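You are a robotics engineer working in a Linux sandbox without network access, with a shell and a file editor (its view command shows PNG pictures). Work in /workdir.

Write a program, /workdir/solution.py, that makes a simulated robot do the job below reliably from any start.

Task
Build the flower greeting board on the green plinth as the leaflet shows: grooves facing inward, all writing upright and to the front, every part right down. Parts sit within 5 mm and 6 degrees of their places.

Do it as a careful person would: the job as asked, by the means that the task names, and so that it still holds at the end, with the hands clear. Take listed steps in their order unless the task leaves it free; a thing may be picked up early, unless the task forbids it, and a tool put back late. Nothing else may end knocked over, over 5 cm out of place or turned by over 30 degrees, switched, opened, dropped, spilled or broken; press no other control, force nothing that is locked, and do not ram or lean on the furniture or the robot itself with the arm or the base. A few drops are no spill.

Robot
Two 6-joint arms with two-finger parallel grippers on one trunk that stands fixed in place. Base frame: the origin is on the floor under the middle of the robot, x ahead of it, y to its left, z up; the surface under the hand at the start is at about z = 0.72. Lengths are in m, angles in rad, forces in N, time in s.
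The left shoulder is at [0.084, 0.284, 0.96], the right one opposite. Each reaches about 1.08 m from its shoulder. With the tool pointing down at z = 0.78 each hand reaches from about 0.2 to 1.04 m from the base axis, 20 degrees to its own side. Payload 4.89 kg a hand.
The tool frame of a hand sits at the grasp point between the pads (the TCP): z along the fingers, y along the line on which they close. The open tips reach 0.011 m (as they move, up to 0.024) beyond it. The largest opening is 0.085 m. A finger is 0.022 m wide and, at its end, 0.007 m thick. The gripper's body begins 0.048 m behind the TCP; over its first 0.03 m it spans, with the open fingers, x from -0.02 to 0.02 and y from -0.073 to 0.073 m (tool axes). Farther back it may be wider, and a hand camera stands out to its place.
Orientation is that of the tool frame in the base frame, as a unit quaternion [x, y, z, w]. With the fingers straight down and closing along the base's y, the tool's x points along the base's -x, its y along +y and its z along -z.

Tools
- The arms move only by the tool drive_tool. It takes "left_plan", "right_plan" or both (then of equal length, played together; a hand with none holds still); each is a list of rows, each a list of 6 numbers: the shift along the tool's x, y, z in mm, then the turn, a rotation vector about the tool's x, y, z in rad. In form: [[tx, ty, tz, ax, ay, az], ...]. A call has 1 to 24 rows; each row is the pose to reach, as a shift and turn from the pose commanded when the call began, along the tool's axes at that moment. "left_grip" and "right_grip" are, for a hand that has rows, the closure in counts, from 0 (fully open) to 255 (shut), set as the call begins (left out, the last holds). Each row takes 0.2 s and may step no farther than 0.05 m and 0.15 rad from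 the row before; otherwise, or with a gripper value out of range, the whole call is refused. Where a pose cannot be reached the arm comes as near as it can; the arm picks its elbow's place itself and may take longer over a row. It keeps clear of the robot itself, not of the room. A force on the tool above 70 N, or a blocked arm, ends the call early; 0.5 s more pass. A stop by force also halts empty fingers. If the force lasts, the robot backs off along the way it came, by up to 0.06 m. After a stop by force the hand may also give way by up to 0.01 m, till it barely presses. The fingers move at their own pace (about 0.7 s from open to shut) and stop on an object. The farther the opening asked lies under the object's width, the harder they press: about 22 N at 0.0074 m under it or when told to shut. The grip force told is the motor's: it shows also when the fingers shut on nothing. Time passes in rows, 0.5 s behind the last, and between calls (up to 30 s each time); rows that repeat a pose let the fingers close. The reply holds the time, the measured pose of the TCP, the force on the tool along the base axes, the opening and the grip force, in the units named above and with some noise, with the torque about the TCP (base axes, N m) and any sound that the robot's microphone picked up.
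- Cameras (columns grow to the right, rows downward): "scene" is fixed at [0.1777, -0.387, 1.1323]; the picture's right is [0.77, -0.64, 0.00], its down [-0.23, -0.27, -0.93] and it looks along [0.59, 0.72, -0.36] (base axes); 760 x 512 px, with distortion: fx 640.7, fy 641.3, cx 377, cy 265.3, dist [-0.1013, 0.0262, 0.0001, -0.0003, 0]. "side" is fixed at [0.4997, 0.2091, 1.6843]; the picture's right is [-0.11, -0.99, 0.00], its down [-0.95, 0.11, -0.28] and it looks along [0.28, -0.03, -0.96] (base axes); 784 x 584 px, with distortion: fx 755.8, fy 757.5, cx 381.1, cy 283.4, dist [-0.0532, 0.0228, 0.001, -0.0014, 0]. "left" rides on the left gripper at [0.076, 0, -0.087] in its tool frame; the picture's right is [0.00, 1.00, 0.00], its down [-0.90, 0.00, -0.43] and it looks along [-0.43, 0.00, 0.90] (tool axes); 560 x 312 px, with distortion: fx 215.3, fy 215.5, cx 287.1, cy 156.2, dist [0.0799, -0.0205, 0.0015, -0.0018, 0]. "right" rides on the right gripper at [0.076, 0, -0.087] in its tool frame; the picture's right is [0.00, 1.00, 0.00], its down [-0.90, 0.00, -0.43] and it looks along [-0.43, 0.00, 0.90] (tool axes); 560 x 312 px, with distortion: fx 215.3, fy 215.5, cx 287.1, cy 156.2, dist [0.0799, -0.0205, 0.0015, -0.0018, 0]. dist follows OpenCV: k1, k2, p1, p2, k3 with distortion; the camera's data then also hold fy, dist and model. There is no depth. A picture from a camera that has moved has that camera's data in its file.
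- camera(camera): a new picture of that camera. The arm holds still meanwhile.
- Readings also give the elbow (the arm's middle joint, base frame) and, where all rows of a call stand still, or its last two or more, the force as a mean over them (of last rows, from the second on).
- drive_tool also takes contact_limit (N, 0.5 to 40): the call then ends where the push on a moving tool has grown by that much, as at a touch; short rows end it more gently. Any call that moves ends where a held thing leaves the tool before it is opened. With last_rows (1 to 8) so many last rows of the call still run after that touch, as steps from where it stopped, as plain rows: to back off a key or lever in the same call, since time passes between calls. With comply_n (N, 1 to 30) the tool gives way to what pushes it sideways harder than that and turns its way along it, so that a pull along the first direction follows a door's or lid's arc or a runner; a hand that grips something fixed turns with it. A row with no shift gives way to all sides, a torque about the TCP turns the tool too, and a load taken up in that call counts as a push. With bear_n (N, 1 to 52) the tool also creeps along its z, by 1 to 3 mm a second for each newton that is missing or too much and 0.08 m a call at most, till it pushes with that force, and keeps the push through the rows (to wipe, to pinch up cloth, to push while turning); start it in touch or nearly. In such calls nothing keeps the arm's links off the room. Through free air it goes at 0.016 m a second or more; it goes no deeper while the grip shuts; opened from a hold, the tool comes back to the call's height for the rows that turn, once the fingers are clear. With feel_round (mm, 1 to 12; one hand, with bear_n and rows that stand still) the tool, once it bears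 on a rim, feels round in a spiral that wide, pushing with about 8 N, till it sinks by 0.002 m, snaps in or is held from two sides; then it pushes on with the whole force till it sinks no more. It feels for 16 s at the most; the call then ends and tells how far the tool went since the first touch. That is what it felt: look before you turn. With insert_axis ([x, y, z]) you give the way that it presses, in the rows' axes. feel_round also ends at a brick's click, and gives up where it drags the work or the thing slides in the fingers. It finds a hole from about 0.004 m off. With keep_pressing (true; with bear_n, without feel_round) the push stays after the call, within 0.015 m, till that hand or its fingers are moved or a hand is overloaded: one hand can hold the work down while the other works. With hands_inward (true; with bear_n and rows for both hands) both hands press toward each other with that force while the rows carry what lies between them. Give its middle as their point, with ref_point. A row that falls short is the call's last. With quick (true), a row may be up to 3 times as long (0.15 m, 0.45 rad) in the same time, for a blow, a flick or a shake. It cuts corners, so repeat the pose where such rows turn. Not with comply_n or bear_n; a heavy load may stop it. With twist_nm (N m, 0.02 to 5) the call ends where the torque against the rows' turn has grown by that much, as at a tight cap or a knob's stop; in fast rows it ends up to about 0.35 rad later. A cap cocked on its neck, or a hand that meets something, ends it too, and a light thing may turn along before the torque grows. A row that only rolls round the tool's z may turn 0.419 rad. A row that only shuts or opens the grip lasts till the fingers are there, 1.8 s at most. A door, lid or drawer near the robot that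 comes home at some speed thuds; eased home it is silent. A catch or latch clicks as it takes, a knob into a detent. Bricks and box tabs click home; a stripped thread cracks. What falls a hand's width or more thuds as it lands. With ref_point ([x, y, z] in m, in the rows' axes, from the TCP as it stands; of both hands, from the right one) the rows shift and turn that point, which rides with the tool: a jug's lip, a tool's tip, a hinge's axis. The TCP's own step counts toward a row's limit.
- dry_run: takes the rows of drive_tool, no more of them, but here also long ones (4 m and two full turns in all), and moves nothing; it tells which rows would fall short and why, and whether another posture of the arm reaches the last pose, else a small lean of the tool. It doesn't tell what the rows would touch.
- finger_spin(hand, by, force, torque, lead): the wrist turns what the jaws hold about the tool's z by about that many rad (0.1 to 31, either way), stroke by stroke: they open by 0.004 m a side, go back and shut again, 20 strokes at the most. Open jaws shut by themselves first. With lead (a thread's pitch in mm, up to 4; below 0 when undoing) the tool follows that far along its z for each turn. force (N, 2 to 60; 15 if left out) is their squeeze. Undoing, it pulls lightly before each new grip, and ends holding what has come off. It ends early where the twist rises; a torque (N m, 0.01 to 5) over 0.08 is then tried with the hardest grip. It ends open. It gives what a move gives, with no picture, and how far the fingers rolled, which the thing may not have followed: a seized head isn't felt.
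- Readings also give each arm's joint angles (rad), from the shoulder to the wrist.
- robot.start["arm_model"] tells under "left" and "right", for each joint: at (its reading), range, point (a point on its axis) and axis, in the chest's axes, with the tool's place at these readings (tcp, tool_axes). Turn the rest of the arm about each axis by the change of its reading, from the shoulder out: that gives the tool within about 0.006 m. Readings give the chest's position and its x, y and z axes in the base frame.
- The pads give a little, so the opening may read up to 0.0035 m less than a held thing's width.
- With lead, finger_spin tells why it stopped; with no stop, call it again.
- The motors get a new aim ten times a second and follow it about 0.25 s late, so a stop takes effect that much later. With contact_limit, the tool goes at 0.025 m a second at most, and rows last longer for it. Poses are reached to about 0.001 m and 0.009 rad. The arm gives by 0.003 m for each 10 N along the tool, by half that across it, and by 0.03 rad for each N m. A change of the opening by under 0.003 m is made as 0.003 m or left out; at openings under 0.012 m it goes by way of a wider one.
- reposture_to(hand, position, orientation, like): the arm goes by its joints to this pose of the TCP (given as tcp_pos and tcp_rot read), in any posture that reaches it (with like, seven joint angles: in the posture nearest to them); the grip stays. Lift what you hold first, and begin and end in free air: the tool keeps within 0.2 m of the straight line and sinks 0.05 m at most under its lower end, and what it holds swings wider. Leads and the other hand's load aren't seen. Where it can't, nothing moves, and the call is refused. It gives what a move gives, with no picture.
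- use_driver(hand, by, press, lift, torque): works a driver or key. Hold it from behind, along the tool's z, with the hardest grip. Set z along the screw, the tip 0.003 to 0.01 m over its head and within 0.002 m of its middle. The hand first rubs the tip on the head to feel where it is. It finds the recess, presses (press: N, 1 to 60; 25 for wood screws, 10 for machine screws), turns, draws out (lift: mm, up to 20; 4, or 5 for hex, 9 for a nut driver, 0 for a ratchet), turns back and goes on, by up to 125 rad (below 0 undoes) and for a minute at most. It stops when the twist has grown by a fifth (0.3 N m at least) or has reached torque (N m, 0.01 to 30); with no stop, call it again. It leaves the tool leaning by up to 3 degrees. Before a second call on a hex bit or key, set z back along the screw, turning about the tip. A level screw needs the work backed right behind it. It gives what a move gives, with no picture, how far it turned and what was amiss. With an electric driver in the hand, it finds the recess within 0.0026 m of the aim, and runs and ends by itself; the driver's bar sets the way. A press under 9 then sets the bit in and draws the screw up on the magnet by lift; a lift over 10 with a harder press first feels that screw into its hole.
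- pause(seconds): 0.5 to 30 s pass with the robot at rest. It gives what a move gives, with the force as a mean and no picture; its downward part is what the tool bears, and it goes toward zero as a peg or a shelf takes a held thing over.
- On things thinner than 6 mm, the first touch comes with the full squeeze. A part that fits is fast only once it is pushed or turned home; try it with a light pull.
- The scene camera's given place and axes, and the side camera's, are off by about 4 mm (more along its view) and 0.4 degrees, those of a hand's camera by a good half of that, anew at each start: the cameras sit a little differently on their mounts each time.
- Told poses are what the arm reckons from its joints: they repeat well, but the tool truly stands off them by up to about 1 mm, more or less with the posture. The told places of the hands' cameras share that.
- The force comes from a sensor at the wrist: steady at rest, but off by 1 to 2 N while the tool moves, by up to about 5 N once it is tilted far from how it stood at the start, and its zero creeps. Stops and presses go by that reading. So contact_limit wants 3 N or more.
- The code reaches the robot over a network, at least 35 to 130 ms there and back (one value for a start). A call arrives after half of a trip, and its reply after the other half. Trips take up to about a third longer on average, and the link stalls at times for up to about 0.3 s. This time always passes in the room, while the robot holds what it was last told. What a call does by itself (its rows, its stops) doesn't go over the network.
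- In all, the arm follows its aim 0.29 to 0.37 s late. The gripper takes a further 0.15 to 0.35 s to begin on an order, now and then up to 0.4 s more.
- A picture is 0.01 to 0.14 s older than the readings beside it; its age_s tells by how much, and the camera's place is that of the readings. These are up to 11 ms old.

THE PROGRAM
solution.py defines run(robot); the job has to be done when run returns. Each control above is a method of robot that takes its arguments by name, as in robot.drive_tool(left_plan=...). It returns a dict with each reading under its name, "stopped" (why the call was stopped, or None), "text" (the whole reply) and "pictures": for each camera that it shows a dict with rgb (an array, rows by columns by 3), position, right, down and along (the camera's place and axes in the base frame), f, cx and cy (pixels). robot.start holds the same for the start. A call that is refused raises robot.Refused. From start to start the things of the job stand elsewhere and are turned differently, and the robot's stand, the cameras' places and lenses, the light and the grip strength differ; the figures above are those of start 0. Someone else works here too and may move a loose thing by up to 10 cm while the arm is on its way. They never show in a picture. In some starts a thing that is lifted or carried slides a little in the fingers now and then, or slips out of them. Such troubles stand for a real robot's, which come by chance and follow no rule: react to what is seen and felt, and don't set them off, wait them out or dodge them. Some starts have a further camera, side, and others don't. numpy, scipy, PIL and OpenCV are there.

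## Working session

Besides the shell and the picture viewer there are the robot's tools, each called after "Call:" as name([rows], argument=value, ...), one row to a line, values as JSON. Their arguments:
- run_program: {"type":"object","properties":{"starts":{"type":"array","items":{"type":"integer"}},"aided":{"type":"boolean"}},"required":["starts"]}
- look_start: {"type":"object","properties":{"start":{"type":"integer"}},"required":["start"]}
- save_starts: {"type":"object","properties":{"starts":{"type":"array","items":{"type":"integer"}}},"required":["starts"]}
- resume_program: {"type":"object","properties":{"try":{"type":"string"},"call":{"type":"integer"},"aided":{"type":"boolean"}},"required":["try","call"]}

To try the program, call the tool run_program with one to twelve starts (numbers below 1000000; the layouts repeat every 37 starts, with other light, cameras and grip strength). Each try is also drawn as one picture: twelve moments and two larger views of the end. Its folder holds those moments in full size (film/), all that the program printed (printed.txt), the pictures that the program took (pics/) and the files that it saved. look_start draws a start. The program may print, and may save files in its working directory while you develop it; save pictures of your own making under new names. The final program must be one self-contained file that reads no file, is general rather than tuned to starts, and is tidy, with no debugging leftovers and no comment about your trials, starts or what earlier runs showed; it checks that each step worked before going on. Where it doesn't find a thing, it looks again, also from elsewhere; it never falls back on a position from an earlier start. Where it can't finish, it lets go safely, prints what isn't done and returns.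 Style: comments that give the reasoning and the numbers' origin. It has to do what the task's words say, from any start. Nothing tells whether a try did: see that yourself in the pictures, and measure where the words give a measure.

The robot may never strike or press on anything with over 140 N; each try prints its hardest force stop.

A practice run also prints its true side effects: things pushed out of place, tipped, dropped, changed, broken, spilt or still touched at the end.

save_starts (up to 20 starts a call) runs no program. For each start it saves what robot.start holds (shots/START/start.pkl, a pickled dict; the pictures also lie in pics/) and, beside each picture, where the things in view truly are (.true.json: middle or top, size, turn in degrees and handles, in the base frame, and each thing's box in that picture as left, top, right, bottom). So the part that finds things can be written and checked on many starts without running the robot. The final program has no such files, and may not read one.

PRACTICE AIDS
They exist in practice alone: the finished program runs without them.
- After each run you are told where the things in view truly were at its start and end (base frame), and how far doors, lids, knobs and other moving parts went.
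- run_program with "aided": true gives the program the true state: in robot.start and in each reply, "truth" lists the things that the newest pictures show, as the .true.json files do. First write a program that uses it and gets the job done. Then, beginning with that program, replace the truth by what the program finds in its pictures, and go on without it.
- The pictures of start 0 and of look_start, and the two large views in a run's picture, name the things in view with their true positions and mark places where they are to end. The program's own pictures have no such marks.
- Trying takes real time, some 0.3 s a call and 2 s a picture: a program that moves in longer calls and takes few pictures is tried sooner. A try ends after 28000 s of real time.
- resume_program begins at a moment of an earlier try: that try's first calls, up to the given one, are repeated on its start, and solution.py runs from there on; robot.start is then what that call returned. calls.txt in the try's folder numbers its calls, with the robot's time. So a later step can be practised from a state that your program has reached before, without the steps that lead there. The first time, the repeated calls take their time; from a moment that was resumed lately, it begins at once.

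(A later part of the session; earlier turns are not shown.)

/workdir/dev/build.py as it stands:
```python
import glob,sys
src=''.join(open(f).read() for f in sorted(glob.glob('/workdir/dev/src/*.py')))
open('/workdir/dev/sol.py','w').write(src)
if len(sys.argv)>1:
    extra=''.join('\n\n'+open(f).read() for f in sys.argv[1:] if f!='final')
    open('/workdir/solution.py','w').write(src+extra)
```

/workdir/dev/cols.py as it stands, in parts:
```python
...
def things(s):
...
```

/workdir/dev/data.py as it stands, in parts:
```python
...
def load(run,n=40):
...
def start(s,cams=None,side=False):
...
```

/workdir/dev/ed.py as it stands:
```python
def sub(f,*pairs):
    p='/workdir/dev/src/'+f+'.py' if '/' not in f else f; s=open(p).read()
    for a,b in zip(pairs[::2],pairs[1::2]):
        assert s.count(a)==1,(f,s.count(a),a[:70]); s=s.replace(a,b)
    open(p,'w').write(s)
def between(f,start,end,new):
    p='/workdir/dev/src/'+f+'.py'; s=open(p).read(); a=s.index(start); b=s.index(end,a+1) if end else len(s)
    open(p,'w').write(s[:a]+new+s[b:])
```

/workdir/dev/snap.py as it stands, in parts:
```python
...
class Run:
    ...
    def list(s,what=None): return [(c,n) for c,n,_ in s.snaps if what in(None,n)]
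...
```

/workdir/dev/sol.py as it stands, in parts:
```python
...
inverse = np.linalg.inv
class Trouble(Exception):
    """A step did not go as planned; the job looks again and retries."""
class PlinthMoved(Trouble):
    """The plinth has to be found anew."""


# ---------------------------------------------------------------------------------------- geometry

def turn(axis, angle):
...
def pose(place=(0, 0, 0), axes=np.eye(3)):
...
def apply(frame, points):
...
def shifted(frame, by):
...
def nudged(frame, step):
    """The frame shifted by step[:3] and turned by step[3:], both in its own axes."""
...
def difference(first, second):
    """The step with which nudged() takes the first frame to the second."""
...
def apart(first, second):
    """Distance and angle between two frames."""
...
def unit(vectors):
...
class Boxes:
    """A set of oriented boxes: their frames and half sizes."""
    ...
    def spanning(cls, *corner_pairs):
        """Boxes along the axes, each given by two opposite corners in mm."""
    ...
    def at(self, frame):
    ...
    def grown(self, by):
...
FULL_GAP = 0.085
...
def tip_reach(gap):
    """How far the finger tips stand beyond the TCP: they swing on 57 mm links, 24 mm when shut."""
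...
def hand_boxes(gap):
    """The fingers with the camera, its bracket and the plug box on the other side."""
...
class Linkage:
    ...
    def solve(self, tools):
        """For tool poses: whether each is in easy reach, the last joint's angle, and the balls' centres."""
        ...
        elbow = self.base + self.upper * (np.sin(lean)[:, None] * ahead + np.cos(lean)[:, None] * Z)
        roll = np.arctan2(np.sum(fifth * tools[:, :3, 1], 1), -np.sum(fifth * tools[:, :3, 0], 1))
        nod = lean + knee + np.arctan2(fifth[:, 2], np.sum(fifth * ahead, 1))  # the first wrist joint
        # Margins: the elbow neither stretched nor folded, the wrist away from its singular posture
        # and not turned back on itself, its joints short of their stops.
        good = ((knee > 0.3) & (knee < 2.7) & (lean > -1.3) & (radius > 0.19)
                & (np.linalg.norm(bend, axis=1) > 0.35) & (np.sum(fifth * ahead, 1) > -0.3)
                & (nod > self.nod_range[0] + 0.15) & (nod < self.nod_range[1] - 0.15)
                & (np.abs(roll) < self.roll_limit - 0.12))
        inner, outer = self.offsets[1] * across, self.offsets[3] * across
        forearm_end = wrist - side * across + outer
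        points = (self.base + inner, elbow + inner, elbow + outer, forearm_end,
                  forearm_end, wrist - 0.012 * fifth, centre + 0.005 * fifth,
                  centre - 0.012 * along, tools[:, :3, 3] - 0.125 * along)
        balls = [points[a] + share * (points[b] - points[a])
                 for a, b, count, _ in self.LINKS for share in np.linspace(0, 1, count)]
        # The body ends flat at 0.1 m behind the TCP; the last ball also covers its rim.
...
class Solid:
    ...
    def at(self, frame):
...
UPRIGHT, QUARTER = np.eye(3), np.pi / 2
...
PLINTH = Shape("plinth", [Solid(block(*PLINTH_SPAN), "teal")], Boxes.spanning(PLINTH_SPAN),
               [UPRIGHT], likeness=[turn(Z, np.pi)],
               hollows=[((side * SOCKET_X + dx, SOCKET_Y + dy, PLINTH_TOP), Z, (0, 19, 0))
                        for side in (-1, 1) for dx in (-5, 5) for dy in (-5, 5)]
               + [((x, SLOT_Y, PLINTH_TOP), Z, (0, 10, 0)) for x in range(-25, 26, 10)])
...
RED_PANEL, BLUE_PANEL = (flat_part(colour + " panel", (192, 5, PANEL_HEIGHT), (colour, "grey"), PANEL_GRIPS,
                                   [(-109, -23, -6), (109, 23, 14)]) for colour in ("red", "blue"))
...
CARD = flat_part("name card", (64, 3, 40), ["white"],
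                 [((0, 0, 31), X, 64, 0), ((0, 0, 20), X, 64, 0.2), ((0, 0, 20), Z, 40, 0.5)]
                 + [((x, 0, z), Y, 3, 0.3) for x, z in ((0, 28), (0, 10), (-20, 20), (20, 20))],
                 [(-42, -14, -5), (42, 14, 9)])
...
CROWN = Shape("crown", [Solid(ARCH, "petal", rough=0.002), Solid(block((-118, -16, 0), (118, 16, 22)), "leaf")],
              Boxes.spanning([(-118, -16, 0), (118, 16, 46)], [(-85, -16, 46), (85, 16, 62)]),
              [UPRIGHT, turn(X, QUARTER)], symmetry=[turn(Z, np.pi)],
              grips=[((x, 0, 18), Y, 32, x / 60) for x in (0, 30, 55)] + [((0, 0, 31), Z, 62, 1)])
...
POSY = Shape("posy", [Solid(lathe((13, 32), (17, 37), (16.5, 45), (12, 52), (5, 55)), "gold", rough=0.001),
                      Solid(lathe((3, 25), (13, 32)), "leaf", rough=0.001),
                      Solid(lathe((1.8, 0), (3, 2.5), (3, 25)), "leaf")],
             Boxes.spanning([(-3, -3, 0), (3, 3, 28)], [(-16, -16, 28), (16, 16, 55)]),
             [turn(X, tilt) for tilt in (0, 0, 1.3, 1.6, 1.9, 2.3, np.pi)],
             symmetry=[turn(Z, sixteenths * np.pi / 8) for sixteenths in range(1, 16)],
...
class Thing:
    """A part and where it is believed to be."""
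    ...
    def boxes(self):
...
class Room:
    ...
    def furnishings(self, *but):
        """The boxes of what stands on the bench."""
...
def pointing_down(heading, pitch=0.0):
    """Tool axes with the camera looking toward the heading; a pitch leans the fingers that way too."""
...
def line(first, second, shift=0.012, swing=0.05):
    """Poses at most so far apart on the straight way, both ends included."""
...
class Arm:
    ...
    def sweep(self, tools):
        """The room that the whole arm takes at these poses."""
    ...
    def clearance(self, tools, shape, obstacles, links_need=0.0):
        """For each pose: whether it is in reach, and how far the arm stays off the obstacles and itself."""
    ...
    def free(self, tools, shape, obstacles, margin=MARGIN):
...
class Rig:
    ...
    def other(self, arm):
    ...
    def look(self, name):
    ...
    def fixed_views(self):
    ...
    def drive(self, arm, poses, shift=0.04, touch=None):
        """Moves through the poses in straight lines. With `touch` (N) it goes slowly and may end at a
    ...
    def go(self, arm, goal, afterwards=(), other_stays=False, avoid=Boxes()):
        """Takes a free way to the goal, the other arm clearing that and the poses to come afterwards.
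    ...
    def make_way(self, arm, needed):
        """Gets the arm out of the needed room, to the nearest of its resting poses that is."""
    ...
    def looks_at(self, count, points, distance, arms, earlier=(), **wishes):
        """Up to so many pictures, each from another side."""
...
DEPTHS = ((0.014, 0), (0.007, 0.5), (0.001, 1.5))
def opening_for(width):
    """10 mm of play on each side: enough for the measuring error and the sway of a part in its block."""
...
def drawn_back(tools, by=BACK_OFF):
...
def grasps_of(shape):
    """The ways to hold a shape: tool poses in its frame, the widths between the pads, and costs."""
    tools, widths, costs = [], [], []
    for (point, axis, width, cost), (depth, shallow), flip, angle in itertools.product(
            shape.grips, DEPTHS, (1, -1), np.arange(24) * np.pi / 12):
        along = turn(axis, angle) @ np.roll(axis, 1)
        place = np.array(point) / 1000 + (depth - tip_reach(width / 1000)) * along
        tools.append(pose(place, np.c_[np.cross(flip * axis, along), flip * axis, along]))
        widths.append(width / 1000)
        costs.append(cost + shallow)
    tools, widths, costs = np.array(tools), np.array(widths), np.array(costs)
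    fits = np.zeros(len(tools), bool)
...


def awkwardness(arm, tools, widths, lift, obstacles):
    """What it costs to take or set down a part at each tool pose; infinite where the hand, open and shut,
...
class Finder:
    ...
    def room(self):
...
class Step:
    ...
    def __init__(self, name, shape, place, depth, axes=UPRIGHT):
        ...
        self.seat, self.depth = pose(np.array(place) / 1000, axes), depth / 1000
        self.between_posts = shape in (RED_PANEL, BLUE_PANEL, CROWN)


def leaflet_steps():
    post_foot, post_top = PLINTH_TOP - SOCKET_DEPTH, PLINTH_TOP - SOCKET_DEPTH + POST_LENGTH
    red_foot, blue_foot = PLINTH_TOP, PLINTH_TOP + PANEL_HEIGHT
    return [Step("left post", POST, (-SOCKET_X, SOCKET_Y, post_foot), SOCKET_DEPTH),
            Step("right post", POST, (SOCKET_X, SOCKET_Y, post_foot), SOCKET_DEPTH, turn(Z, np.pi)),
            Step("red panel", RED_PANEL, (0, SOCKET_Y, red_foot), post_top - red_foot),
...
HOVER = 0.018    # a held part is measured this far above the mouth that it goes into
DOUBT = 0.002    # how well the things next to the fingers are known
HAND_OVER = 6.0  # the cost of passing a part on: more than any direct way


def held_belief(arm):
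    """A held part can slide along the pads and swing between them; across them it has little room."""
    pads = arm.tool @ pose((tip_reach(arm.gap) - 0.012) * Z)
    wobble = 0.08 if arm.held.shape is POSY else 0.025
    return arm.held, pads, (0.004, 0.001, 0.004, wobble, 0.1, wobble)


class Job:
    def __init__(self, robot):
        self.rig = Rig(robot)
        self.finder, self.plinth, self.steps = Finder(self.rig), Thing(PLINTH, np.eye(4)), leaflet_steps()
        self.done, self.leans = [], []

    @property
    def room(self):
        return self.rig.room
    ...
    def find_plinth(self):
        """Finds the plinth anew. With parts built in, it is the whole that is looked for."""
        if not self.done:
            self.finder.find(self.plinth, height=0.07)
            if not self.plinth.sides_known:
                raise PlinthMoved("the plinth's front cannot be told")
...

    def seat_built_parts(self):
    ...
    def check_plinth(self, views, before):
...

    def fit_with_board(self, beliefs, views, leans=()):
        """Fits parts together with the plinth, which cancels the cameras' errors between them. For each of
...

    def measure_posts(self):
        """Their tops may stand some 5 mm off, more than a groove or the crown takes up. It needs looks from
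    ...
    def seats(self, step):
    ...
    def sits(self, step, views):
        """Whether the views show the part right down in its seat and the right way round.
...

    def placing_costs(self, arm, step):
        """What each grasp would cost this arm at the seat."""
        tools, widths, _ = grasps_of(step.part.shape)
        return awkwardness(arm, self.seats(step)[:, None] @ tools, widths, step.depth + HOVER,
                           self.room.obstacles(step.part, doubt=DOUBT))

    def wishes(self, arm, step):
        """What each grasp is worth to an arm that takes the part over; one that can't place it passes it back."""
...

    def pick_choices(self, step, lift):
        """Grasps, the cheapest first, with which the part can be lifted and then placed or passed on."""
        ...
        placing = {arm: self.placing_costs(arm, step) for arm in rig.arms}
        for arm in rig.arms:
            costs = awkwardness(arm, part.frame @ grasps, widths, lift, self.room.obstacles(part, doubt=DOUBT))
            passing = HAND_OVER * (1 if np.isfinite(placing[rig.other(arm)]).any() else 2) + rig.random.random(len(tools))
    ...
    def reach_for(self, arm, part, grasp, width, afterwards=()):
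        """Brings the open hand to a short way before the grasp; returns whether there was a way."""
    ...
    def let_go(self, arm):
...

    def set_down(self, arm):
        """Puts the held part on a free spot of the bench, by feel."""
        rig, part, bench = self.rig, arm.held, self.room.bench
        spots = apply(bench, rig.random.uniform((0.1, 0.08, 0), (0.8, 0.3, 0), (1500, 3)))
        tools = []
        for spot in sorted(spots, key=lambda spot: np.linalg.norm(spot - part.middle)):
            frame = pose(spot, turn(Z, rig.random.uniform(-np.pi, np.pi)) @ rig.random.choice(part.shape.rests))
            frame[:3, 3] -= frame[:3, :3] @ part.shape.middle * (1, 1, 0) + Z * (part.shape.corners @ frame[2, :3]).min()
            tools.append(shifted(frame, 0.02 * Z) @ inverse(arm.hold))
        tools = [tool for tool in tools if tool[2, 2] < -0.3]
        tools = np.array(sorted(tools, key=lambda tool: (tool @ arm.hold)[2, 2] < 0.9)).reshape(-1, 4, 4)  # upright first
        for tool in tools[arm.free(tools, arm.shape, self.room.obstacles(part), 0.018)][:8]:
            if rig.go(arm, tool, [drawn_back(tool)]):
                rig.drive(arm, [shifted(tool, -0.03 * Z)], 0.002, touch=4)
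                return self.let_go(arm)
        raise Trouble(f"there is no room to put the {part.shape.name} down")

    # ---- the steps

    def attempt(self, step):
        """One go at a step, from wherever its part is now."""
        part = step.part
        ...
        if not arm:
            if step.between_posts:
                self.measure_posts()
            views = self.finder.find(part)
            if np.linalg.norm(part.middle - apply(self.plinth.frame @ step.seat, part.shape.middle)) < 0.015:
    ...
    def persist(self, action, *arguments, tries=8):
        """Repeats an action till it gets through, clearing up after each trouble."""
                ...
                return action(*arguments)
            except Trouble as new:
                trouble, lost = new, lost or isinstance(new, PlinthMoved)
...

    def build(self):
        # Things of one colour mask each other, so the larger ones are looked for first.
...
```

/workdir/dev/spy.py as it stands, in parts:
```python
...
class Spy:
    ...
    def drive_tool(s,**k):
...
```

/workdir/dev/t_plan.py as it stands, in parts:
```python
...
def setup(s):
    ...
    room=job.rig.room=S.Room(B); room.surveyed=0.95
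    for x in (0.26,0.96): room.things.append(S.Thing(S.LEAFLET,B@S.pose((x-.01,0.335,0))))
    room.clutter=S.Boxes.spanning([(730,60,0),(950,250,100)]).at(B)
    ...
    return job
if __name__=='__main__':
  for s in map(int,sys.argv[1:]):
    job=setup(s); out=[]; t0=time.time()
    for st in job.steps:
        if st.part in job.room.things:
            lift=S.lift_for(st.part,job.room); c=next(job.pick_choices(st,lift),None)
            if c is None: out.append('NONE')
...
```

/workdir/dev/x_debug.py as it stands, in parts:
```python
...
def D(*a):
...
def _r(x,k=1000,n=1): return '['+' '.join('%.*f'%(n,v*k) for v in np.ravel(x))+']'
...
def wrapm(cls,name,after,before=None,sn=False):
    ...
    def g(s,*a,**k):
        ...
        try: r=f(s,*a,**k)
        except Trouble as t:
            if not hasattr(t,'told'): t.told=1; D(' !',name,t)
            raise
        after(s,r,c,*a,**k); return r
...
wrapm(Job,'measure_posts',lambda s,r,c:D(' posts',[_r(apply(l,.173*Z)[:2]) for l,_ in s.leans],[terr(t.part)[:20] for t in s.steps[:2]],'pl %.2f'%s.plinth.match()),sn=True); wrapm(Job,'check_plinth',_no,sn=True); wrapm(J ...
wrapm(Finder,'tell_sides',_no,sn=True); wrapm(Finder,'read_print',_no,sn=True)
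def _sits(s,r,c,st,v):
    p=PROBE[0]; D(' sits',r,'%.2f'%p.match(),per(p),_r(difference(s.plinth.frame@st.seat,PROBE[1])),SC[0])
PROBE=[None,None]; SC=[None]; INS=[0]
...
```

View /workdir/v.png

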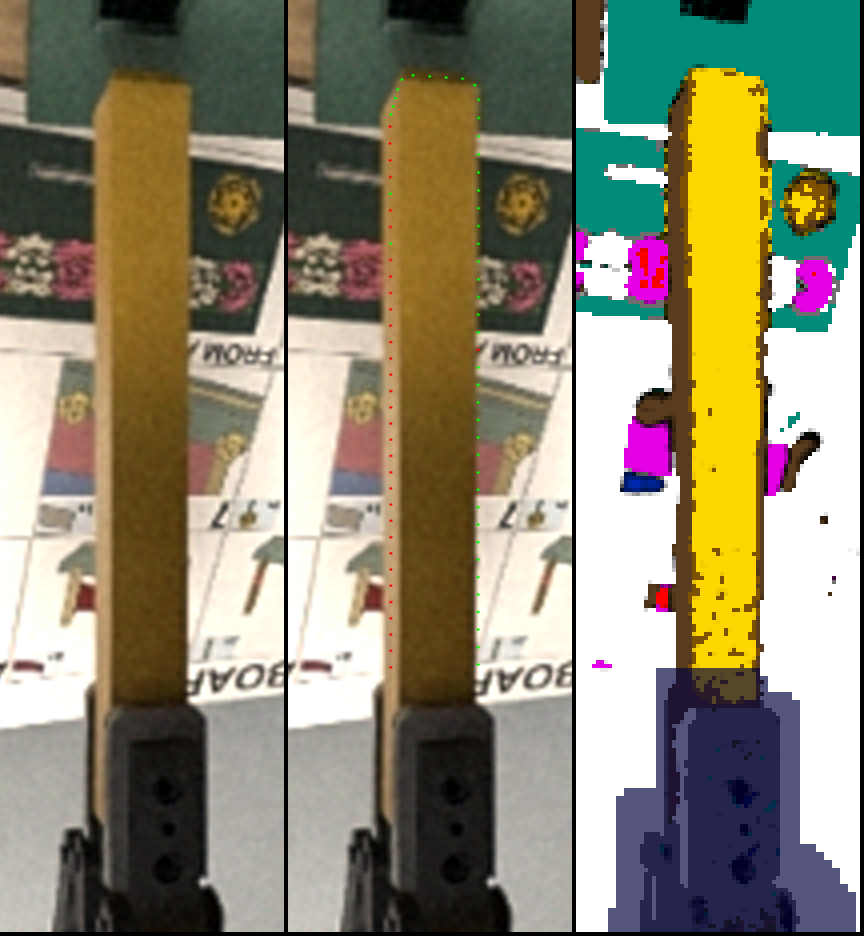

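```bash
cd /workdir/dev; cat > /tmp/e2.py <<'EOF'
from ed import *
between('90_job','def held_belief(arm):','class Job:','''def held_belief(arm):
    """A held part can slide along the pads and swing between them. Across them it has little room, and
    they set it square: flat faces well, narrow edges less well, a posy's round head not at all."""
    part, pads, wobble = arm.held, arm.tool @ pose((tip_reach(arm.gap) - 0.012) * Z), 0.08
    if part.shape is not POSY:
        hold = inverse(pads) @ part.frame
        across = hold[:3, abs(hold[1, :3]).argmax()]
        hold = pose(axes=turn(np.cross(across, Y), np.sign(across[1]))) @ hold
        part.frame = pads @ shifted(hold, -apply(hold, part.shape.middle) * Y)
        wobble = 0.025 if arm.gap > 0.036 else 0.006
    return part, pads, (0.004, 0.001, 0.004, wobble, 0.1, wobble)


''')
sub('80_grasp','np.arange(24) * np.pi / 12','np.arange(48) * np.pi / 24')
sub('90_job',
'''        self.done, self.leans = [], []
''','''        self.done, self.leans, self.leeway = [], [], LEEWAY
''',
'''HAND_OVER = 6.0 ''','''LEEWAY = 0.04    # how far the plinth may be shifted: short of the 5 cm that count as out of place
HAND_OVER = 6.0 ''',
'''    def fit_with_board(self''','''    def cramped(self):
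        """Whether the hands would have less than 5 mm to spare for a part that goes in front of the board."""
        board = sum((step.part.shape.boxes.at(self.plinth.frame @ step.seat) for step in self.steps[:5]), Boxes())
        obstacles = self.room.obstacles(*(step.part for step in self.steps), doubt=0.005) + board.grown(0.005)
        return not all(any(np.isfinite(self.placing_costs(arm, step, obstacles)).any() for arm in self.rig.arms)
                       for step in self.steps[5:])

    def draw_plinth_forward(self):
        """Makes room between the plinth and the leaflet. The plinth is too wide to grip, so the open
        fingers reach behind it and push; two contacts keep it from turning."""
        rig, frame = self.rig, self.plinth.frame
        if frame[:3, 1] @ self.room.bench[:3, 1] < 0:
            frame = frame @ PLINTH.likeness[1]  # so that +y is its far side
        shifts = np.arange(0, self.leeway + 0.001, 0.005)
        gaps = PLINTH.boxes.gaps(frame @ np.array([pose(-by * Y) for by in shifts]),
                                 self.room.furnishings(self.plinth) + self.room.clutter)
        by = shifts[np.logical_and.accumulate(gaps >= min(gaps[0], 0.008))].max()
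        # The near corners of the tips go 3 mm behind the far face, half way down it.
        contact, corner = PLINTH.size * (0, 0.5, 0.5) + 0.003 * Y, tip_reach(FULL_GAP) * Z
        tools = np.array([frame @ pose(contact + x * X, turn(X, -lean) @ pointing_down(side * QUARTER))
                          @ pose(side * -0.011 * X - corner)
                          for x in (0, -0.02, 0.02) for lean in (0, 0.15, 0.3, 0.45) for side in (1, -1)])
        choices = [(cost, arm, tool) for arm in rig.arms for tool, cost in zip(
            tools, awkwardness(arm, tools, FULL_GAP, 0.03, self.room.obstacles())) if np.isfinite(cost)]
        for _, arm, tool in sorted(choices, key=lambda choice: choice[0]) if by >= 0.01 else ():
            end, back = shifted(tool, -(by + 0.003) * frame[:3, 1]), 0.005 * frame[:3, 1]
            if (arm.free(line(tool, end), hand_boxes(FULL_GAP), self.room.obstacles(self.plinth), 0).all()
                    and self.reach_for(arm, self.plinth, inverse(self.plinth.frame) @ tool, FULL_GAP, [tool, end])):
                last, before = [rig.look(name) for name in rig.cameras], self.plinth.frame
                self.fit_with_board([], last)
                self.check_plinth(last, before)
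                if not rig.drive(arm, [tool], 0.005, touch=5):
                    self.leeway -= by
                    rig.drive(arm, [end], 0.003, touch=12)  # it slides with about 3 N
                    self.plinth.frame = shifted(before, (arm.tool[:3, 3] - tool[:3, 3]) * (1, 1, 0))
                rig.drive(arm, [shifted(arm.tool, back), drawn_back(shifted(arm.tool, back))], 0.01)
                return self.find_plinth()

    def fit_with_board(self''',
'''    def placing_costs(self, arm, step):
        """What each grasp would cost this arm at the seat."""
        tools, widths, _ = grasps_of(step.part.shape)
        return awkwardness(arm, self.seats(step)[:, None] @ tools, widths, step.depth + HOVER,
                           self.room.obstacles(step.part, doubt=DOUBT))
''','''    def placing_costs(self, arm, step, obstacles=None):
        """What each grasp would cost this arm at the seat."""
        tools, widths, _ = grasps_of(step.part.shape)
        return awkwardness(arm, self.seats(step)[:, None] @ tools, widths, step.depth + HOVER,
                           obstacles or self.room.obstacles(step.part, doubt=DOUBT))
''',
'''        for arm in rig.arms:
            costs = awkwardness(arm, part.frame''','''        if not np.isfinite(list(placing.values())).any():
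            raise Trouble(f"no hand has room to set the {step.name} in")
        for arm in rig.arms:
            costs = awkwardness(arm, part.frame''',
'''            if step.between_posts:
                self.measure_posts()
''','''            if not self.done and self.leeway >= 0.01 and self.cramped():
                self.draw_plinth_forward()
            if step.between_posts:
                self.measure_posts()
''')
between('90_job','    def set_down(self, arm):','    # ---- the steps','''    def set_down(self, arm):
        """Puts the held part on a free spot of the bench, by feel: nearby, and as level and as upright as
        the hold allows."""
        rig, part, shape, count = self.rig, arm.held, arm.held.shape, 3000
        leans = np.c_[rig.random.normal(0, 1, (count, 2)) * rig.random.choice((0, 0.6), (count, 1)), np.zeros(count)]
        frames = np.tile(np.eye(4), (count, 1, 1))
        frames[:, :3, :3] = ((Rotation.from_rotvec(np.outer(rig.random.uniform(-np.pi, np.pi, count), Z))
                              * Rotation.from_rotvec(leans)).as_matrix() @ rig.random.choice(shape.rests, count)
                             @ rig.random.choice(np.r_[shape.likeness, shape.symmetry], count)[:, :3, :3])
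        spots = apply(self.room.bench, rig.random.uniform((0.1, 0.08, 0.02), (0.8, 0.3, 0.02), (count, 3)))
        frames[:, :3, 3] = spots - frames[:, :3, :3] @ shape.middle * (1, 1, 0)
        frames[:, 2, 3] -= (shape.corners @ frames[:, 2, :3].T).min(0)
        costs = 3 * np.linalg.norm(leans, axis=1) + np.linalg.norm(spots - part.middle, axis=1) - frames[:, 2, 2]
        tools = frames[np.argsort(costs)] @ inverse(arm.hold)
        for tool in tools[arm.free(tools, arm.shape, self.room.obstacles(part), 0.018) & (tools[:, 2, 2] < -0.2)][:8]:
            if rig.go(arm, tool, [drawn_back(tool)]):
                rig.drive(arm, [shifted(tool, -0.03 * Z)], 0.002, touch=4)
                return self.let_go(arm)
        raise Trouble(f"there is no room to put the {shape.name} down")

''')
EOF
PYTHONPATH=. python /tmp/e2.py; python build.py
python - <<'EOF'
from ed import *
sub('/workdir/dev/t_plan.py',"    for x in (0.26,0.96): room.things.append(S.Thing(S.LEAFLET,B@S.pose((x-.01,0.335,0))))",
"""    lf=[S.apply(S.inverse(B),t['centre']) for t in things(s) if 'leaflet' in t['name'] and 'flower' in t['name']]
    x,y=(lf[0][0],lf[0][1]-.0965) if lf else {23:(.28,.34),29:(.225,.328)}.get(s,(.25,.325))
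    for p in ((x,y,0),(.95,.335,0)): room.things.append(S.Thing(S.LEAFLET,B@S.pose(p)))""",
"""    for st in job.steps:
        if st.part in""","""    if job.cramped():
        p=job.plinth.frame; job.check_plinth=job.fit_with_board=lambda *a:None; job.find_plinth=lambda:None; job.draw_plinth_forward(); out.append('CRAMPED(%.0f,%s)'%(1e3*S.apart(p,job.plinth.frame)[0],job.cramped()))
    for st in job.steps:
        if st.part in""",
"c=next(job.pick_choices(st,lift),None)","c=first(job.pick_choices(st,lift))",
"if __name__","""def first(g):
    try: return next(g,None)
    except S.Trouble as t: print(t)
if __name__""")
EOF
(python t_plan.py 23 29 35 8 0 1 2 3 4 5 6 7 9 10 11 12 13 14 15 > /tmp/a.txt 2>&1 &  python t_plan.py 32 16 17 18 19 20 21 22 24 25 26 27 28 30 31 33 34 36 > /tmp/b.txt 2>&1; wait); cat /tmp/a.txt /tmp/b.txt | grep -v "no truth"
```

```text
23 CRAMPED(0,True) r0 r0 r8 r0 r0 r30 r22 l30PASS 24s
no hand has room to set the name card in
29 CRAMPED(23,True) l0 l8 l8 l8 l0 l23 l23 NONE 18s
35 CRAMPED(0,True) r0 r0 r8 r0 r0 r30 r45 l30PASS 21s
8 l0 r8 l8 l0 l0 r23 NONE r22 15s
0 l0 r8 l8 l0 l0 l22 r22 r22 15s
1 l0 r8 l8 l0 l0 r22 r22 r22 15s
2 l0 l8 l8 l0 l0 l22 l23 r22 17s
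3 l0 r0 l8 l0 l0 r22 r22 r22 15s
4 l0 l8 l8 l0 l0 l22 l22 l22 16s
5 l0 r15 l8 l0 l0 r23 l30 r22 17s
6 l0 l8 l23 l0 l0 l22 l22 l22 19s
7 l0 r8 l8 l0 l0 r30 r22 r22 16s
9 r8 r0 r22 r15 r0 r23 r22 r22 21s
10 r15 r0 r22 r15 r0 r23 r22 r22 20s
11 l0 l8 l8 l0 l0 r22 r22 r22 15s
12 l0 r8 l8 l0 l0 r30 l22 r22 15s
13 l0 r0 l8 l0 l0 l23 r22 r22 14s
14 l0 r0 l8 l0 l0 l23 r22 r22 13s
15 l0 l8 l8 l0 l0 l30 l22 l22 9s
32 r0 r0 r8 r0 r0 r23 r22 l37 19s
16 l0 r0 l8 l0 l0 l22 l22 r22 17s
17 l0 r0 l8 l0 l0 r23 l23 r22 16s
18 l0 l8 l8 l0 l0 l22 r22 r22 16s
19 l0 r0 l8 l0 l0 r23 l23 r22 16s
20 l0 l8 l8 l0 l0 r30 r22 r22 15s
21 l0 l8 l8 l0 l0 r22 r22 r22 19s
22 l0 l8 l8 l0 l0 l22 r22 l22 16s
24 l0 r0 l8 l0 l0 r22 l23 r22 15s
25 l0 r8 l8 l0 l0 l23 r22 r22 16s
26 l0 r0 l8 l0 l0 l23 r22 r22 19s
27 l0 r8 l8 l0 l0 r23 l23 r22 17s
28 l0 r0 l8 l0 l0 r22 r22 r22 18s
30 l0 r8 l8 l0 l0 l22 r22 r22 19s
31 l0 r8 l8 l0 l0 r23 r22 r22 18s
33 l0 l8 l8 l0 l0 l30 l22 r22 14s
34 l0 r0 l8 l0 l0 r30 r22 r22 15s
36 l0 l8 l8 l0 l0 l23 l23 r22 16s
```

```bash
cd /workdir/dev; cat > t_room.py <<'EOF'
from t_plan import *
def best(job,step,arm,offs=(0,),depths=(.014,.007,.001)):
    room=job.room; seat=job.plinth.frame@step.seat; lift=step.depth+S.HOVER; width=.064
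    leaf=sum((t.boxes for t in room.things if t.shape is S.LEAFLET),S.Boxes()); board=sum((s.part.shape.boxes.at(job.plinth.frame@s.seat) for s in job.steps[:7]),job.plinth.boxes)
    T=[];K=[]
    for spin in (0,np.pi):
      for a in np.radians(np.arange(-50,50,1.)):
        for d in depths:
          for o in offs:
            R=S.turn(S.Z,spin)@S.turn(S.X,a)@np.array([[0,1,0],[1,0,0],[0,0,-1.]])
            T.append(seat@S.pose(np.array((0,-o,.031))+(d-S.tip_reach(width))*R[:,2],R)); K.append((round(np.degrees(np.arccos(-R[2,2]))),'cam>board' if R[1,0]>0 else 'cam away',d,o))
    T=np.array(T); o=S.opening_for(width); good=np.ones(len(T),bool); g={k:np.ones(len(T)) for k in('leaf','board')}
    for gap,back,up in ((width,0,0),(o,0,0),(o,.05,0),(width,0,lift)):
        p=S.pose(up*S.Z)@S.drawn_back(T,back); good&=arm.linkage.solve(p)[0]
        for k,b in (('leaf',leaf),('board',board)): g[k]=np.minimum(g[k],arm.clearance(p,S.hand_boxes(gap),b,0.01)[1])
    m=np.minimum(g['leaf'],g['board']); out=[]
    for cam in('cam>board','cam away'):
        mm=np.where(good&np.array([k[1]==cam for k in K]),m,-1); i=mm.argmax(); out.append((K[i],round(g['leaf'][i]*1e3),round(g['board'][i]*1e3)) if mm[i]>-1 else None)
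    return out
if __name__=='__main__':
  for s,a in((29,0),(23,1),(35,1)):
    job=setup(s); P=job.plinth.frame
    print(s,'gaps',S.PLINTH.boxes.gaps(np.array([P@S.pose((0,d,0)) for d in np.arange(0,.045,.005)]),job.room.furnishings(job.plinth))*1e3)
    for d in (0,.02,.04):
        job.plinth.frame=P@S.pose((0,d,0))
        print(s,d,best(job,job.steps[7],job.rig.arms[a]),'\n      ',best(job,job.steps[7],job.rig.arms[a],(0,.003,.006)))
EOF
python t_room.py | grep -v "no truth"
```

```text
29 gaps [ 18.21  23.18  19.26  14.29   9.32   4.34  -0.63  -5.6  -10.57]
29 0 [((25, 'cam>board', 0.007, 0), 16, -10), None] 
       [((24, 'cam>board', 0.007, 0.006), 13, -7), None]
29 0.02 [((28, 'cam>board', 0.001, 0), 29, -1), None] 
       [((27, 'cam>board', 0.001, 0.006), 25, 3), None]
29 0.04 [((31, 'cam>board', 0.001, 0), 30, 6), None] 
       [((30, 'cam>board', 0.001, 0.006), 30, 9), None]
23 gaps [  0.78  -4.08  -8.93 -13.78 -18.63 -20.   -20.   -20.   -20.  ]
23 0 [((34, 'cam>board', 0.001, 0), 11, 12), ((16, 'cam away', 0.001, 0), 18, 5)] 
       [((32, 'cam>board', 0.001, 0.006), 17, 14), ((16, 'cam away', 0.007, 0.006), 12, 9)]
23 0.02 [((35, 'cam>board', 0.001, 0), 22, 14), ((18, 'cam away', 0.001, 0), 30, 9)] 
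       [((33, 'cam>board', 0.001, 0.006), 28, 14), ((18, 'cam away', 0.001, 0.006), 25, 15)]
23 0.04 [((35, 'cam>board', 0.001, 0), 30, 14), ((20, 'cam away', 0.001, 0), 30, 13)] 
       [((33, 'cam>board', 0.001, 0.006), 30, 14), ((19, 'cam away', 0.001, 0.006), 30, 16)]
35 gaps [ 2.97  2.54  2.1   1.67  1.23  0.8   0.36 -0.08 -0.51]
35 0 [((30, 'cam>board', 0.001, 0), 7, 3), ((8, 'cam away', 0.001, 0), 17, -10)] 
       [((29, 'cam>board', 0.001, 0.006), 6, 7), ((7, 'cam away', 0.001, 0.006), 14, -6)]
35 0.02 [((33, 'cam>board', 0.001, 0), 9, 10), ((11, 'cam away', 0.001, 0), 26, -4)] 
       [((31, 'cam>board', 0.001, 0.006), 15, 12), ((10, 'cam away', 0.001, 0.006), 24, 0)]
35 0.04 [((35, 'cam>board', 0.001, 0), 15, 14), ((13, 'cam away', 0.001, 0), 30, -1)] 
       [((33, 'cam>board', 0.001, 0.006), 20, 14), ((13, 'cam away', 0.001, 0.006), 30, 5)]
```

```bash
cd /workdir/dev; python - <<'EOF' | grep -v "no truth"
from t_room import *
job=setup(29); arm=job.rig.arms[0]; print(job.rig.robot.start['arm_model']['left']['range'], arm.linkage.base)
step=job.steps[7]; seat=job.plinth.frame@step.seat
for a in (5,10,15,20,25):
    R=S.turn(S.Z,0)@S.turn(S.X,np.radians(a))@np.array([[0,1,0],[1,0,0],[0,0,-1.]])
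    if R[1,0]>0: R=R@S.turn(S.Z,np.pi)
    T=seat@S.pose(np.array((0,0,.031))-.015*R[:,2],R); g,roll,_=arm.linkage.solve(T[None]); print(a,R[:,2],R[:,0],g,roll)
arm.linkage.roll_limit=4
P=job.plinth.frame
for d in (0,.01,.02,.03):
    job.plinth.frame=P@S.pose((0,d,0)); print(d,best(job,step,arm),best(job,step,arm,(0,.003,.006)))
EOF
grep -h "joint angles" ../runs/013_start29/calls.txt | head -2; python - <<'EOF'
import pickle,numpy as np
for r in ('013_start29','013_start23','013_start14','012_start1'):
    C=pickle.load(open(f'/workdir/runs/{r}/calls.pkl','rb'))
    J=np.array([[c[1][h+'_joint angles'] for h in('left','right')] for c in C]); print(r,J.min((0,1)),J.max((0,1)))
EOF
```

```text
[[-2.96706, 2.96706], [-1.65806, 1.95477], [0.0, 0.0], [0.03491, 2.86234], [-1.15192, 4.76475], [-2.96706, 2.96706], [-3.05433, 3.05433]] [0.06 0.42 0.96]
5 [ 0.    0.09 -1.  ] [ 0.   -1.   -0.09] [False] [3.09]
10 [ 0.    0.17 -0.98] [ 0.   -0.98 -0.17] [False] [3.1]
15 [ 0.    0.26 -0.97] [ 0.   -0.97 -0.26] [False] [3.1]
20 [ 0.    0.34 -0.94] [ 0.   -0.94 -0.34] [False] [3.1]
25 [ 0.    0.42 -0.91] [ 0.   -0.91 -0.42] [False] [3.1]
0 [((25, 'cam>board', 0.007, 0), 16, -10), ((14, 'cam away', 0.001, 0), 0, 1)] [((24, 'cam>board', 0.007, 0.006), 13, -7), ((11, 'cam away', 0.001, 0.006), 3, 2)]
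0.01 [((26, 'cam>board', 0.001, 0), 24, -5), ((16, 'cam away', 0.001, 0), 4, 5)] [((25, 'cam>board', 0.001, 0.006), 20, -2), ((13, 'cam away', 0.001, 0.006), 6, 5)]
0.02 [((28, 'cam>board', 0.001, 0), 29, -1), ((18, 'cam away', 0.001, 0), 8, 9)] [((27, 'cam>board', 0.001, 0.006), 25, 3), ((15, 'cam away', 0.001, 0.006), 10, 9)]
0.03 [((30, 'cam>board', 0.001, 0), 30, 3), ((20, 'cam away', 0.001, 0), 12, 13)] [((28, 'cam>board', 0.001, 0.006), 30, 5), ((17, 'cam away', 0.001, 0.006), 14, 13)]
013_start29 [-0.658 -0.721  0.     0.293  0.991  0.45  -2.878] [1.035 1.361 0.    2.674 3.985 2.292 2.908]
013_start23 [-1.484 -0.595  0.     0.375  1.148  0.45  -2.897] [1.138 1.573 0.    2.686 4.224 2.3   2.925]
013_start14 [-0.232 -0.225  0.     0.387  1.189  0.871 -2.929] [0.96  1.372 0.    2.634 4.161 2.302 2.63 ]
012_start1 [-0.236 -0.222  0.     0.333  1.244  0.944 -2.915] [0.888 1.309 0.    2.524 4.555 2.243 2.808]
```

```bash
cd /workdir/dev; cat > /tmp/e3.py <<'EOF'
from ed import *
between('90_job','    def cramped(self):','    def fit_with_board(self','''    def front_cost(self, frame, doubt):
        """What the parts in front of the finished board would cost to set in, were the plinth at this frame."""
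        board = sum((step.part.shape.boxes.at(step.seat) for step in self.steps[:5]), PLINTH.boxes).at(frame)
        obstacles = (self.room.obstacles(self.plinth, *(step.part for step in self.steps), doubt=doubt)
                     + board.grown((doubt, doubt, 0)))
        return sum(min((step.costs(arm, frame, obstacles) + grasps_of(step.part.shape)[2]).min()
                       for arm in self.rig.arms) for step in self.steps[5:])

    def make_room(self):
        """A plinth that faces the leaflet may leave the hand too little room or reach for the posies and
        the card. Then it is drawn forward, and turned a little, as far as that helps and the way is clear."""
        frame, others = self.plinth.frame, self.room.furnishings(self.plinth) + self.room.clutter
        if self.leeway < 0.01 or np.isfinite(self.front_cost(frame, 2 * DOUBT)):
            return
        far_side, options = np.sign(frame[:3, 1] @ self.room.bench[:3, 1]), []
        for swing in (0, -3, 3, -6, 6):  # rad for each m; at 6 it turns about a point just beyond its end
            way = np.array([nudged(frame, (0, -far_side * by, 0, 0, 0, swing * by))
                            for by in np.arange(0, self.leeway + 0.001, 0.005)])
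            gaps = PLINTH.boxes.gaps(way, others)
            way = way[np.logical_and.accumulate(gaps >= min(gaps[0] - 0.001, 0.006))]
            options.append((self.front_cost(way[-1], DOUBT) if len(way) > 2 else np.inf, way))
        cost, way = min(options, key=lambda option: option[0])
        if cost < self.front_cost(frame, DOUBT):
            self.push_plinth(way, far_side)

    def push_plinth(self, way, far_side):
        """Slides the plinth through these frames. It is too wide to grip, so the open fingers reach behind
        it and push; with two contacts it follows their turn."""
        rig, before = self.rig, self.plinth.frame
        # The near corners of the tips go 3 mm behind the far face, half way down it.
        contact, behind = PLINTH.size * (0, 0.5 * far_side, 0.5), pose(0.003 * far_side * Y)
        grasps = np.array([pose(contact, turn(X, -far_side * lean) @ pointing_down(side * QUARTER))
                           @ pose(-0.011 * side * far_side * X - tip_reach(FULL_GAP) * Z)
                           for lean in (0, 0.15, 0.3, 0.45) for side in (1, -1)])
        choices = [(cost, arm, grasp) for arm in rig.arms for grasp, cost in zip(
            grasps, awkwardness(arm, before @ behind @ grasps, FULL_GAP, 0.03, self.room.obstacles()))
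            if np.isfinite(cost) and arm.free(way @ grasp, hand_boxes(FULL_GAP), self.room.obstacles(self.plinth), 0).all()]
        for _, arm, grasp in sorted(choices, key=lambda choice: choice[0]):
            if self.reach_for(arm, self.plinth, behind @ grasp, FULL_GAP, [before @ grasp, way[-1] @ grasp]):
                last = [rig.look(name) for name in rig.cameras]
                self.fit_with_board([], last)
                self.check_plinth(last, before)
                if not rig.drive(arm, [before @ behind @ grasp], 0.005, touch=5):
                    self.leeway -= apart(before, way[-1])[0]
                    rig.drive(arm, [way[-1] @ grasp], 0.002, touch=12)  # it slides with about 3 N
                    self.plinth.frame = arm.tool @ inverse(grasp)
                off = shifted(arm.tool, 0.004 * far_side * before[:3, 1])
                rig.drive(arm, [off, drawn_back(off)], 0.01)
                return self.find_plinth()

''')
between('90_job','    def placing_costs(self','    def wishes(self','''    def placing_costs(self, arm, step):
        return step.costs(arm, self.plinth.frame, self.room.obstacles(step.part, doubt=DOUBT))

''')
sub('90_job',
'''        self.between_posts = shape in (RED_PANEL, BLUE_PANEL, CROWN)
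''','''        self.between_posts = shape in (RED_PANEL, BLUE_PANEL, CROWN)

    def costs(self, arm, plinth, obstacles):
        """What each grasp would cost this arm at each of the seats, with the plinth at that frame."""
        tools, widths, _ = grasps_of(self.part.shape)
        seats = plinth @ self.seat @ self.part.shape.symmetry
        return awkwardness(arm, seats[:, None] @ tools, widths, self.depth + HOVER, obstacles)
''',
'''            if not self.done and self.leeway >= 0.01 and self.cramped():
                self.draw_plinth_forward()
''','''            if not self.done:
                self.make_room()
''')
sub('80_grasp','''    for (point, axis, width, cost), (depth, shallow), flip, angle in itertools.product(
            shape.grips, DEPTHS, (1, -1), np.arange(48) * np.pi / 24):''',
'''    angles = np.linspace(0, 2 * np.pi, 96 if shape is CARD else 48, endpoint=False)  # the card's place is tightest
    for (point, axis, width, cost), (depth, shallow), flip, angle in itertools.product(
            shape.grips, DEPTHS, (1, -1), angles):''')
sub('40_shapes','[((0, 0, 31), X, 64, 0), ((0, 0, 20), X, 64, 0.2),','[((0, 0, 31), X, 64, 0), ((0, -6, 29), X, 64, 0.5), ((0, 0, 20), X, 64, 0.2),')
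sub('20_arm_shape','self.roll_limit - 0.12','self.roll_limit - 0.06')
sub('/workdir/dev/t_plan.py',"""    if job.cramped():
        p=job.plinth.frame; job.check_plinth=job.fit_with_board=lambda *a:None; job.find_plinth=lambda:None; job.draw_plinth_forward(); out.append('CRAMPED(%.0f,%s)'%(1e3*S.apart(p,job.plinth.frame)[0],job.cramped()))
""","""    p=job.plinth.frame; job.check_plinth=job.fit_with_board=lambda *a:None; job.find_plinth=lambda:None; out.append('%.1f'%job.front_cost(p,.004)); job.make_room()
    if job.plinth.frame is not p: out.append('PUSHED(%s,%.1f,%.1f)'%((1e3*S.difference(p,job.plinth.frame)).round(),job.front_cost(job.plinth.frame,.002),job.front_cost(job.plinth.frame,.004)))
""")
EOF
PYTHONPATH=. python /tmp/e3.py; python build.py; (python t_plan.py 23 29 > /tmp/a.txt 2>&1 &  python t_plan.py 35 8 32 > /tmp/b.txt 2>&1; wait); cat /tmp/a.txt /tmp/b.txt | grep -v "no truth"
python - <<'EOF' | grep -v "no truth"
from t_plan import *
job=setup(8); B=S.inverse(job.room.bench)
for st in job.steps: print(st.name,(S.apply(B,st.part.middle)*1e3).round(), st.part.middle)
EOF
```

```text
23 3.3 r0 r0 r8 r0 r0 r30 r22 l30PASS 24s
29 inf PUSHED([   0.   35.    0.    0.   -0. -210.],3.8,inf) l0 l7 l8 l8 l0 l30 l23 l30 49s
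35 inf PUSHED([   0.   35.    0.    0.    0. -105.],2.2,2.6) r0 r0 r8 r0 r0 r30 r45 l30PASS 45s
8 1.7 l0 r8 l8 l0 l0 r23 NONE r26 22s
32 1.7 r0 r0 r8 r0 r0 r23 r22 l37 17s
left post [555. 185.  92.] [ 0.73 -0.07  0.81]
right post [635. 185.  92.] [ 0.73 -0.14  0.81]
red panel [135.  68.  39.] [0.62 0.35 0.76]
blue panel [135. 132.  39.] [0.68 0.35 0.76]
crown [393.  50.  31.] [0.6  0.1  0.75]
left posy [459. 138.  28.] [0.69 0.03 0.75]
right posy [737.  74.  28.] [ 0.62 -0.25  0.75]
name card [595.  70.  25.] [ 0.62 -0.1   0.74]
```

```bash
cd /workdir/dev; cat > /tmp/e4.py <<'EOF'
from ed import *
between('90_job','    def build(self):',None,'''    def complete(self, step):
        self.persist(self.attempt, step)
        self.done.append(step)
        self.seat_built_parts()

    def review(self):
        """The steps that no longer look right on the finished board, where later ones may have upset them."""
        parts, front = [step.part for step in self.steps], -self.plinth.frame[:3, 1]
        views = self.rig.looks_at(2, np.concatenate([part.points for part in parts]), 0.28, self.rig.arms,
                                  facing=[unit(front + 0.7 * Z)], ignoring=[self.plinth, *parts]) + self.rig.fixed_views()
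        return [step for step in self.steps if not self.sits(step, views)]

    def build(self):
        # Things of one colour mask each other, so the larger ones are looked for first.
        parts = sorted((step.part for step in self.steps), key=lambda part: -part.shape.length)
        self.persist(self.finder.survey, [self.plinth, *parts], tries=3)
        self.persist(self.calibrate)
        for step in self.steps:
            self.complete(step)
        for step in self.persist(self.review):
            self.done.remove(step)
            if step in self.steps[4:]:  # the crown locks the posts and panels in
                self.complete(step)

    def withdraw(self):
        """Leaves nothing in the hands, and the hands well clear of the board."""
        for arm in self.rig.arms:
            if arm.held:
                self.set_down(arm)
        board = Boxes.spanning([(-200, -130, 0), (200, 130, 330)]).at(self.plinth.frame)
        for arm in self.rig.arms:
            self.rig.make_way(arm, board + self.rig.other(arm).sweep([self.rig.other(arm).tool]))


def run(robot):
    job = None
    try:
        job = Job(robot)
        job.build()
    except SETBACKS as trouble:
        print(f"Stopped: {trouble}.")
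    if job:
        with contextlib.suppress(*SETBACKS):
            job.persist(job.withdraw, tries=3)
    missing = [step.name for step in job.steps if step not in job.done] if job else ["anything"]
    print(f"Not done: {', '.join(missing)}." if missing else "The board is built.")
''')
sub('90_job','            except Trouble as new:','            except SETBACKS as new:')
sub('10_base','''    """The plinth has to be found anew."""
''','''    """The plinth has to be found anew."""


SETBACKS = (Trouble, ValueError)  # a picture that shows nothing of use can leave a fit without a solution
''')
sub('/workdir/dev/x_debug.py',"""        except Trouble as t:
            if not hasattr(t,'told'): t.told=1; D(' !',name,t)
""","""        except Exception as t:
            if not hasattr(t,'told'): t.told=1; D(' !',name,t if isinstance(t,Trouble) else 'BUG '+traceback.format_exc()[-700:])
""",
"wrapm(Finder,'tell_sides'","wrapm(Job,'push_plinth',lambda s,r,c,w,f:D(' pushed',_r(difference(w[0],w[-1])),'got',_r(difference(w[0],s.plinth.frame))),sn=True); wrapm(Job,'make_room',_no,sn=True); wrapm(Job,'review',lambda s,r,c:D('review',[x.name for x in r]),sn=True)\nwrapm(Finder,'tell_sides'",
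"D(' sits',r,","D(' sits',st.name,r,")
EOF
PYTHONPATH=. python /tmp/e4.py; cat > x_inject.py <<'EOF'
# practice only: lets chosen parts fall at a random moment of their carry
_rng=np.random.default_rng(); _dt=Spy.drive_tool; _DROPPED=set()
def _inj(s,**k):
    job=JOB[0]
    for arm in job.rig.arms if job else ():
        key=arm.name+'_plan'; st=[x for x in job.steps if x.part is arm.held]
        if key in k and st and st[0].name in INJECT and st[0].name not in _DROPPED and 'contact_limit' not in k and np.abs(np.array(k[key])[:,:3]).max()>60:
            _DROPPED.add(st[0].name); n=int(_rng.integers(1,max(2,len(k[key])-3))); rows=k[key][:n]; w=arm.gap
            s.r.drive_tool(**{key:rows+[rows[-1]]})
            s.r.drive_tool(**{key:[[0]*6]*5,arm.name+'_grip':int(255*max(0,1-(w+.012)/.085))})
            r=dict(_dt(s,**{key:[[0]*6]*6,arm.name+'_grip':int(min(255,255*(1-(w-.01)/.085)))})); r['stopped']='left the tool'
            D('  INJECTED drop',st[0].name,_r(r[arm.name+'_tcp_pos'],1000,0)); return r
    return _dt(s,**k)
Spy.drive_tool=_inj
EOF
python build.py spy.py x_debug.py; python -c "import sol"; python -m pyflakes sol.py 2>&1 | head
```

```text
python3.13: No module named pyflakes
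```

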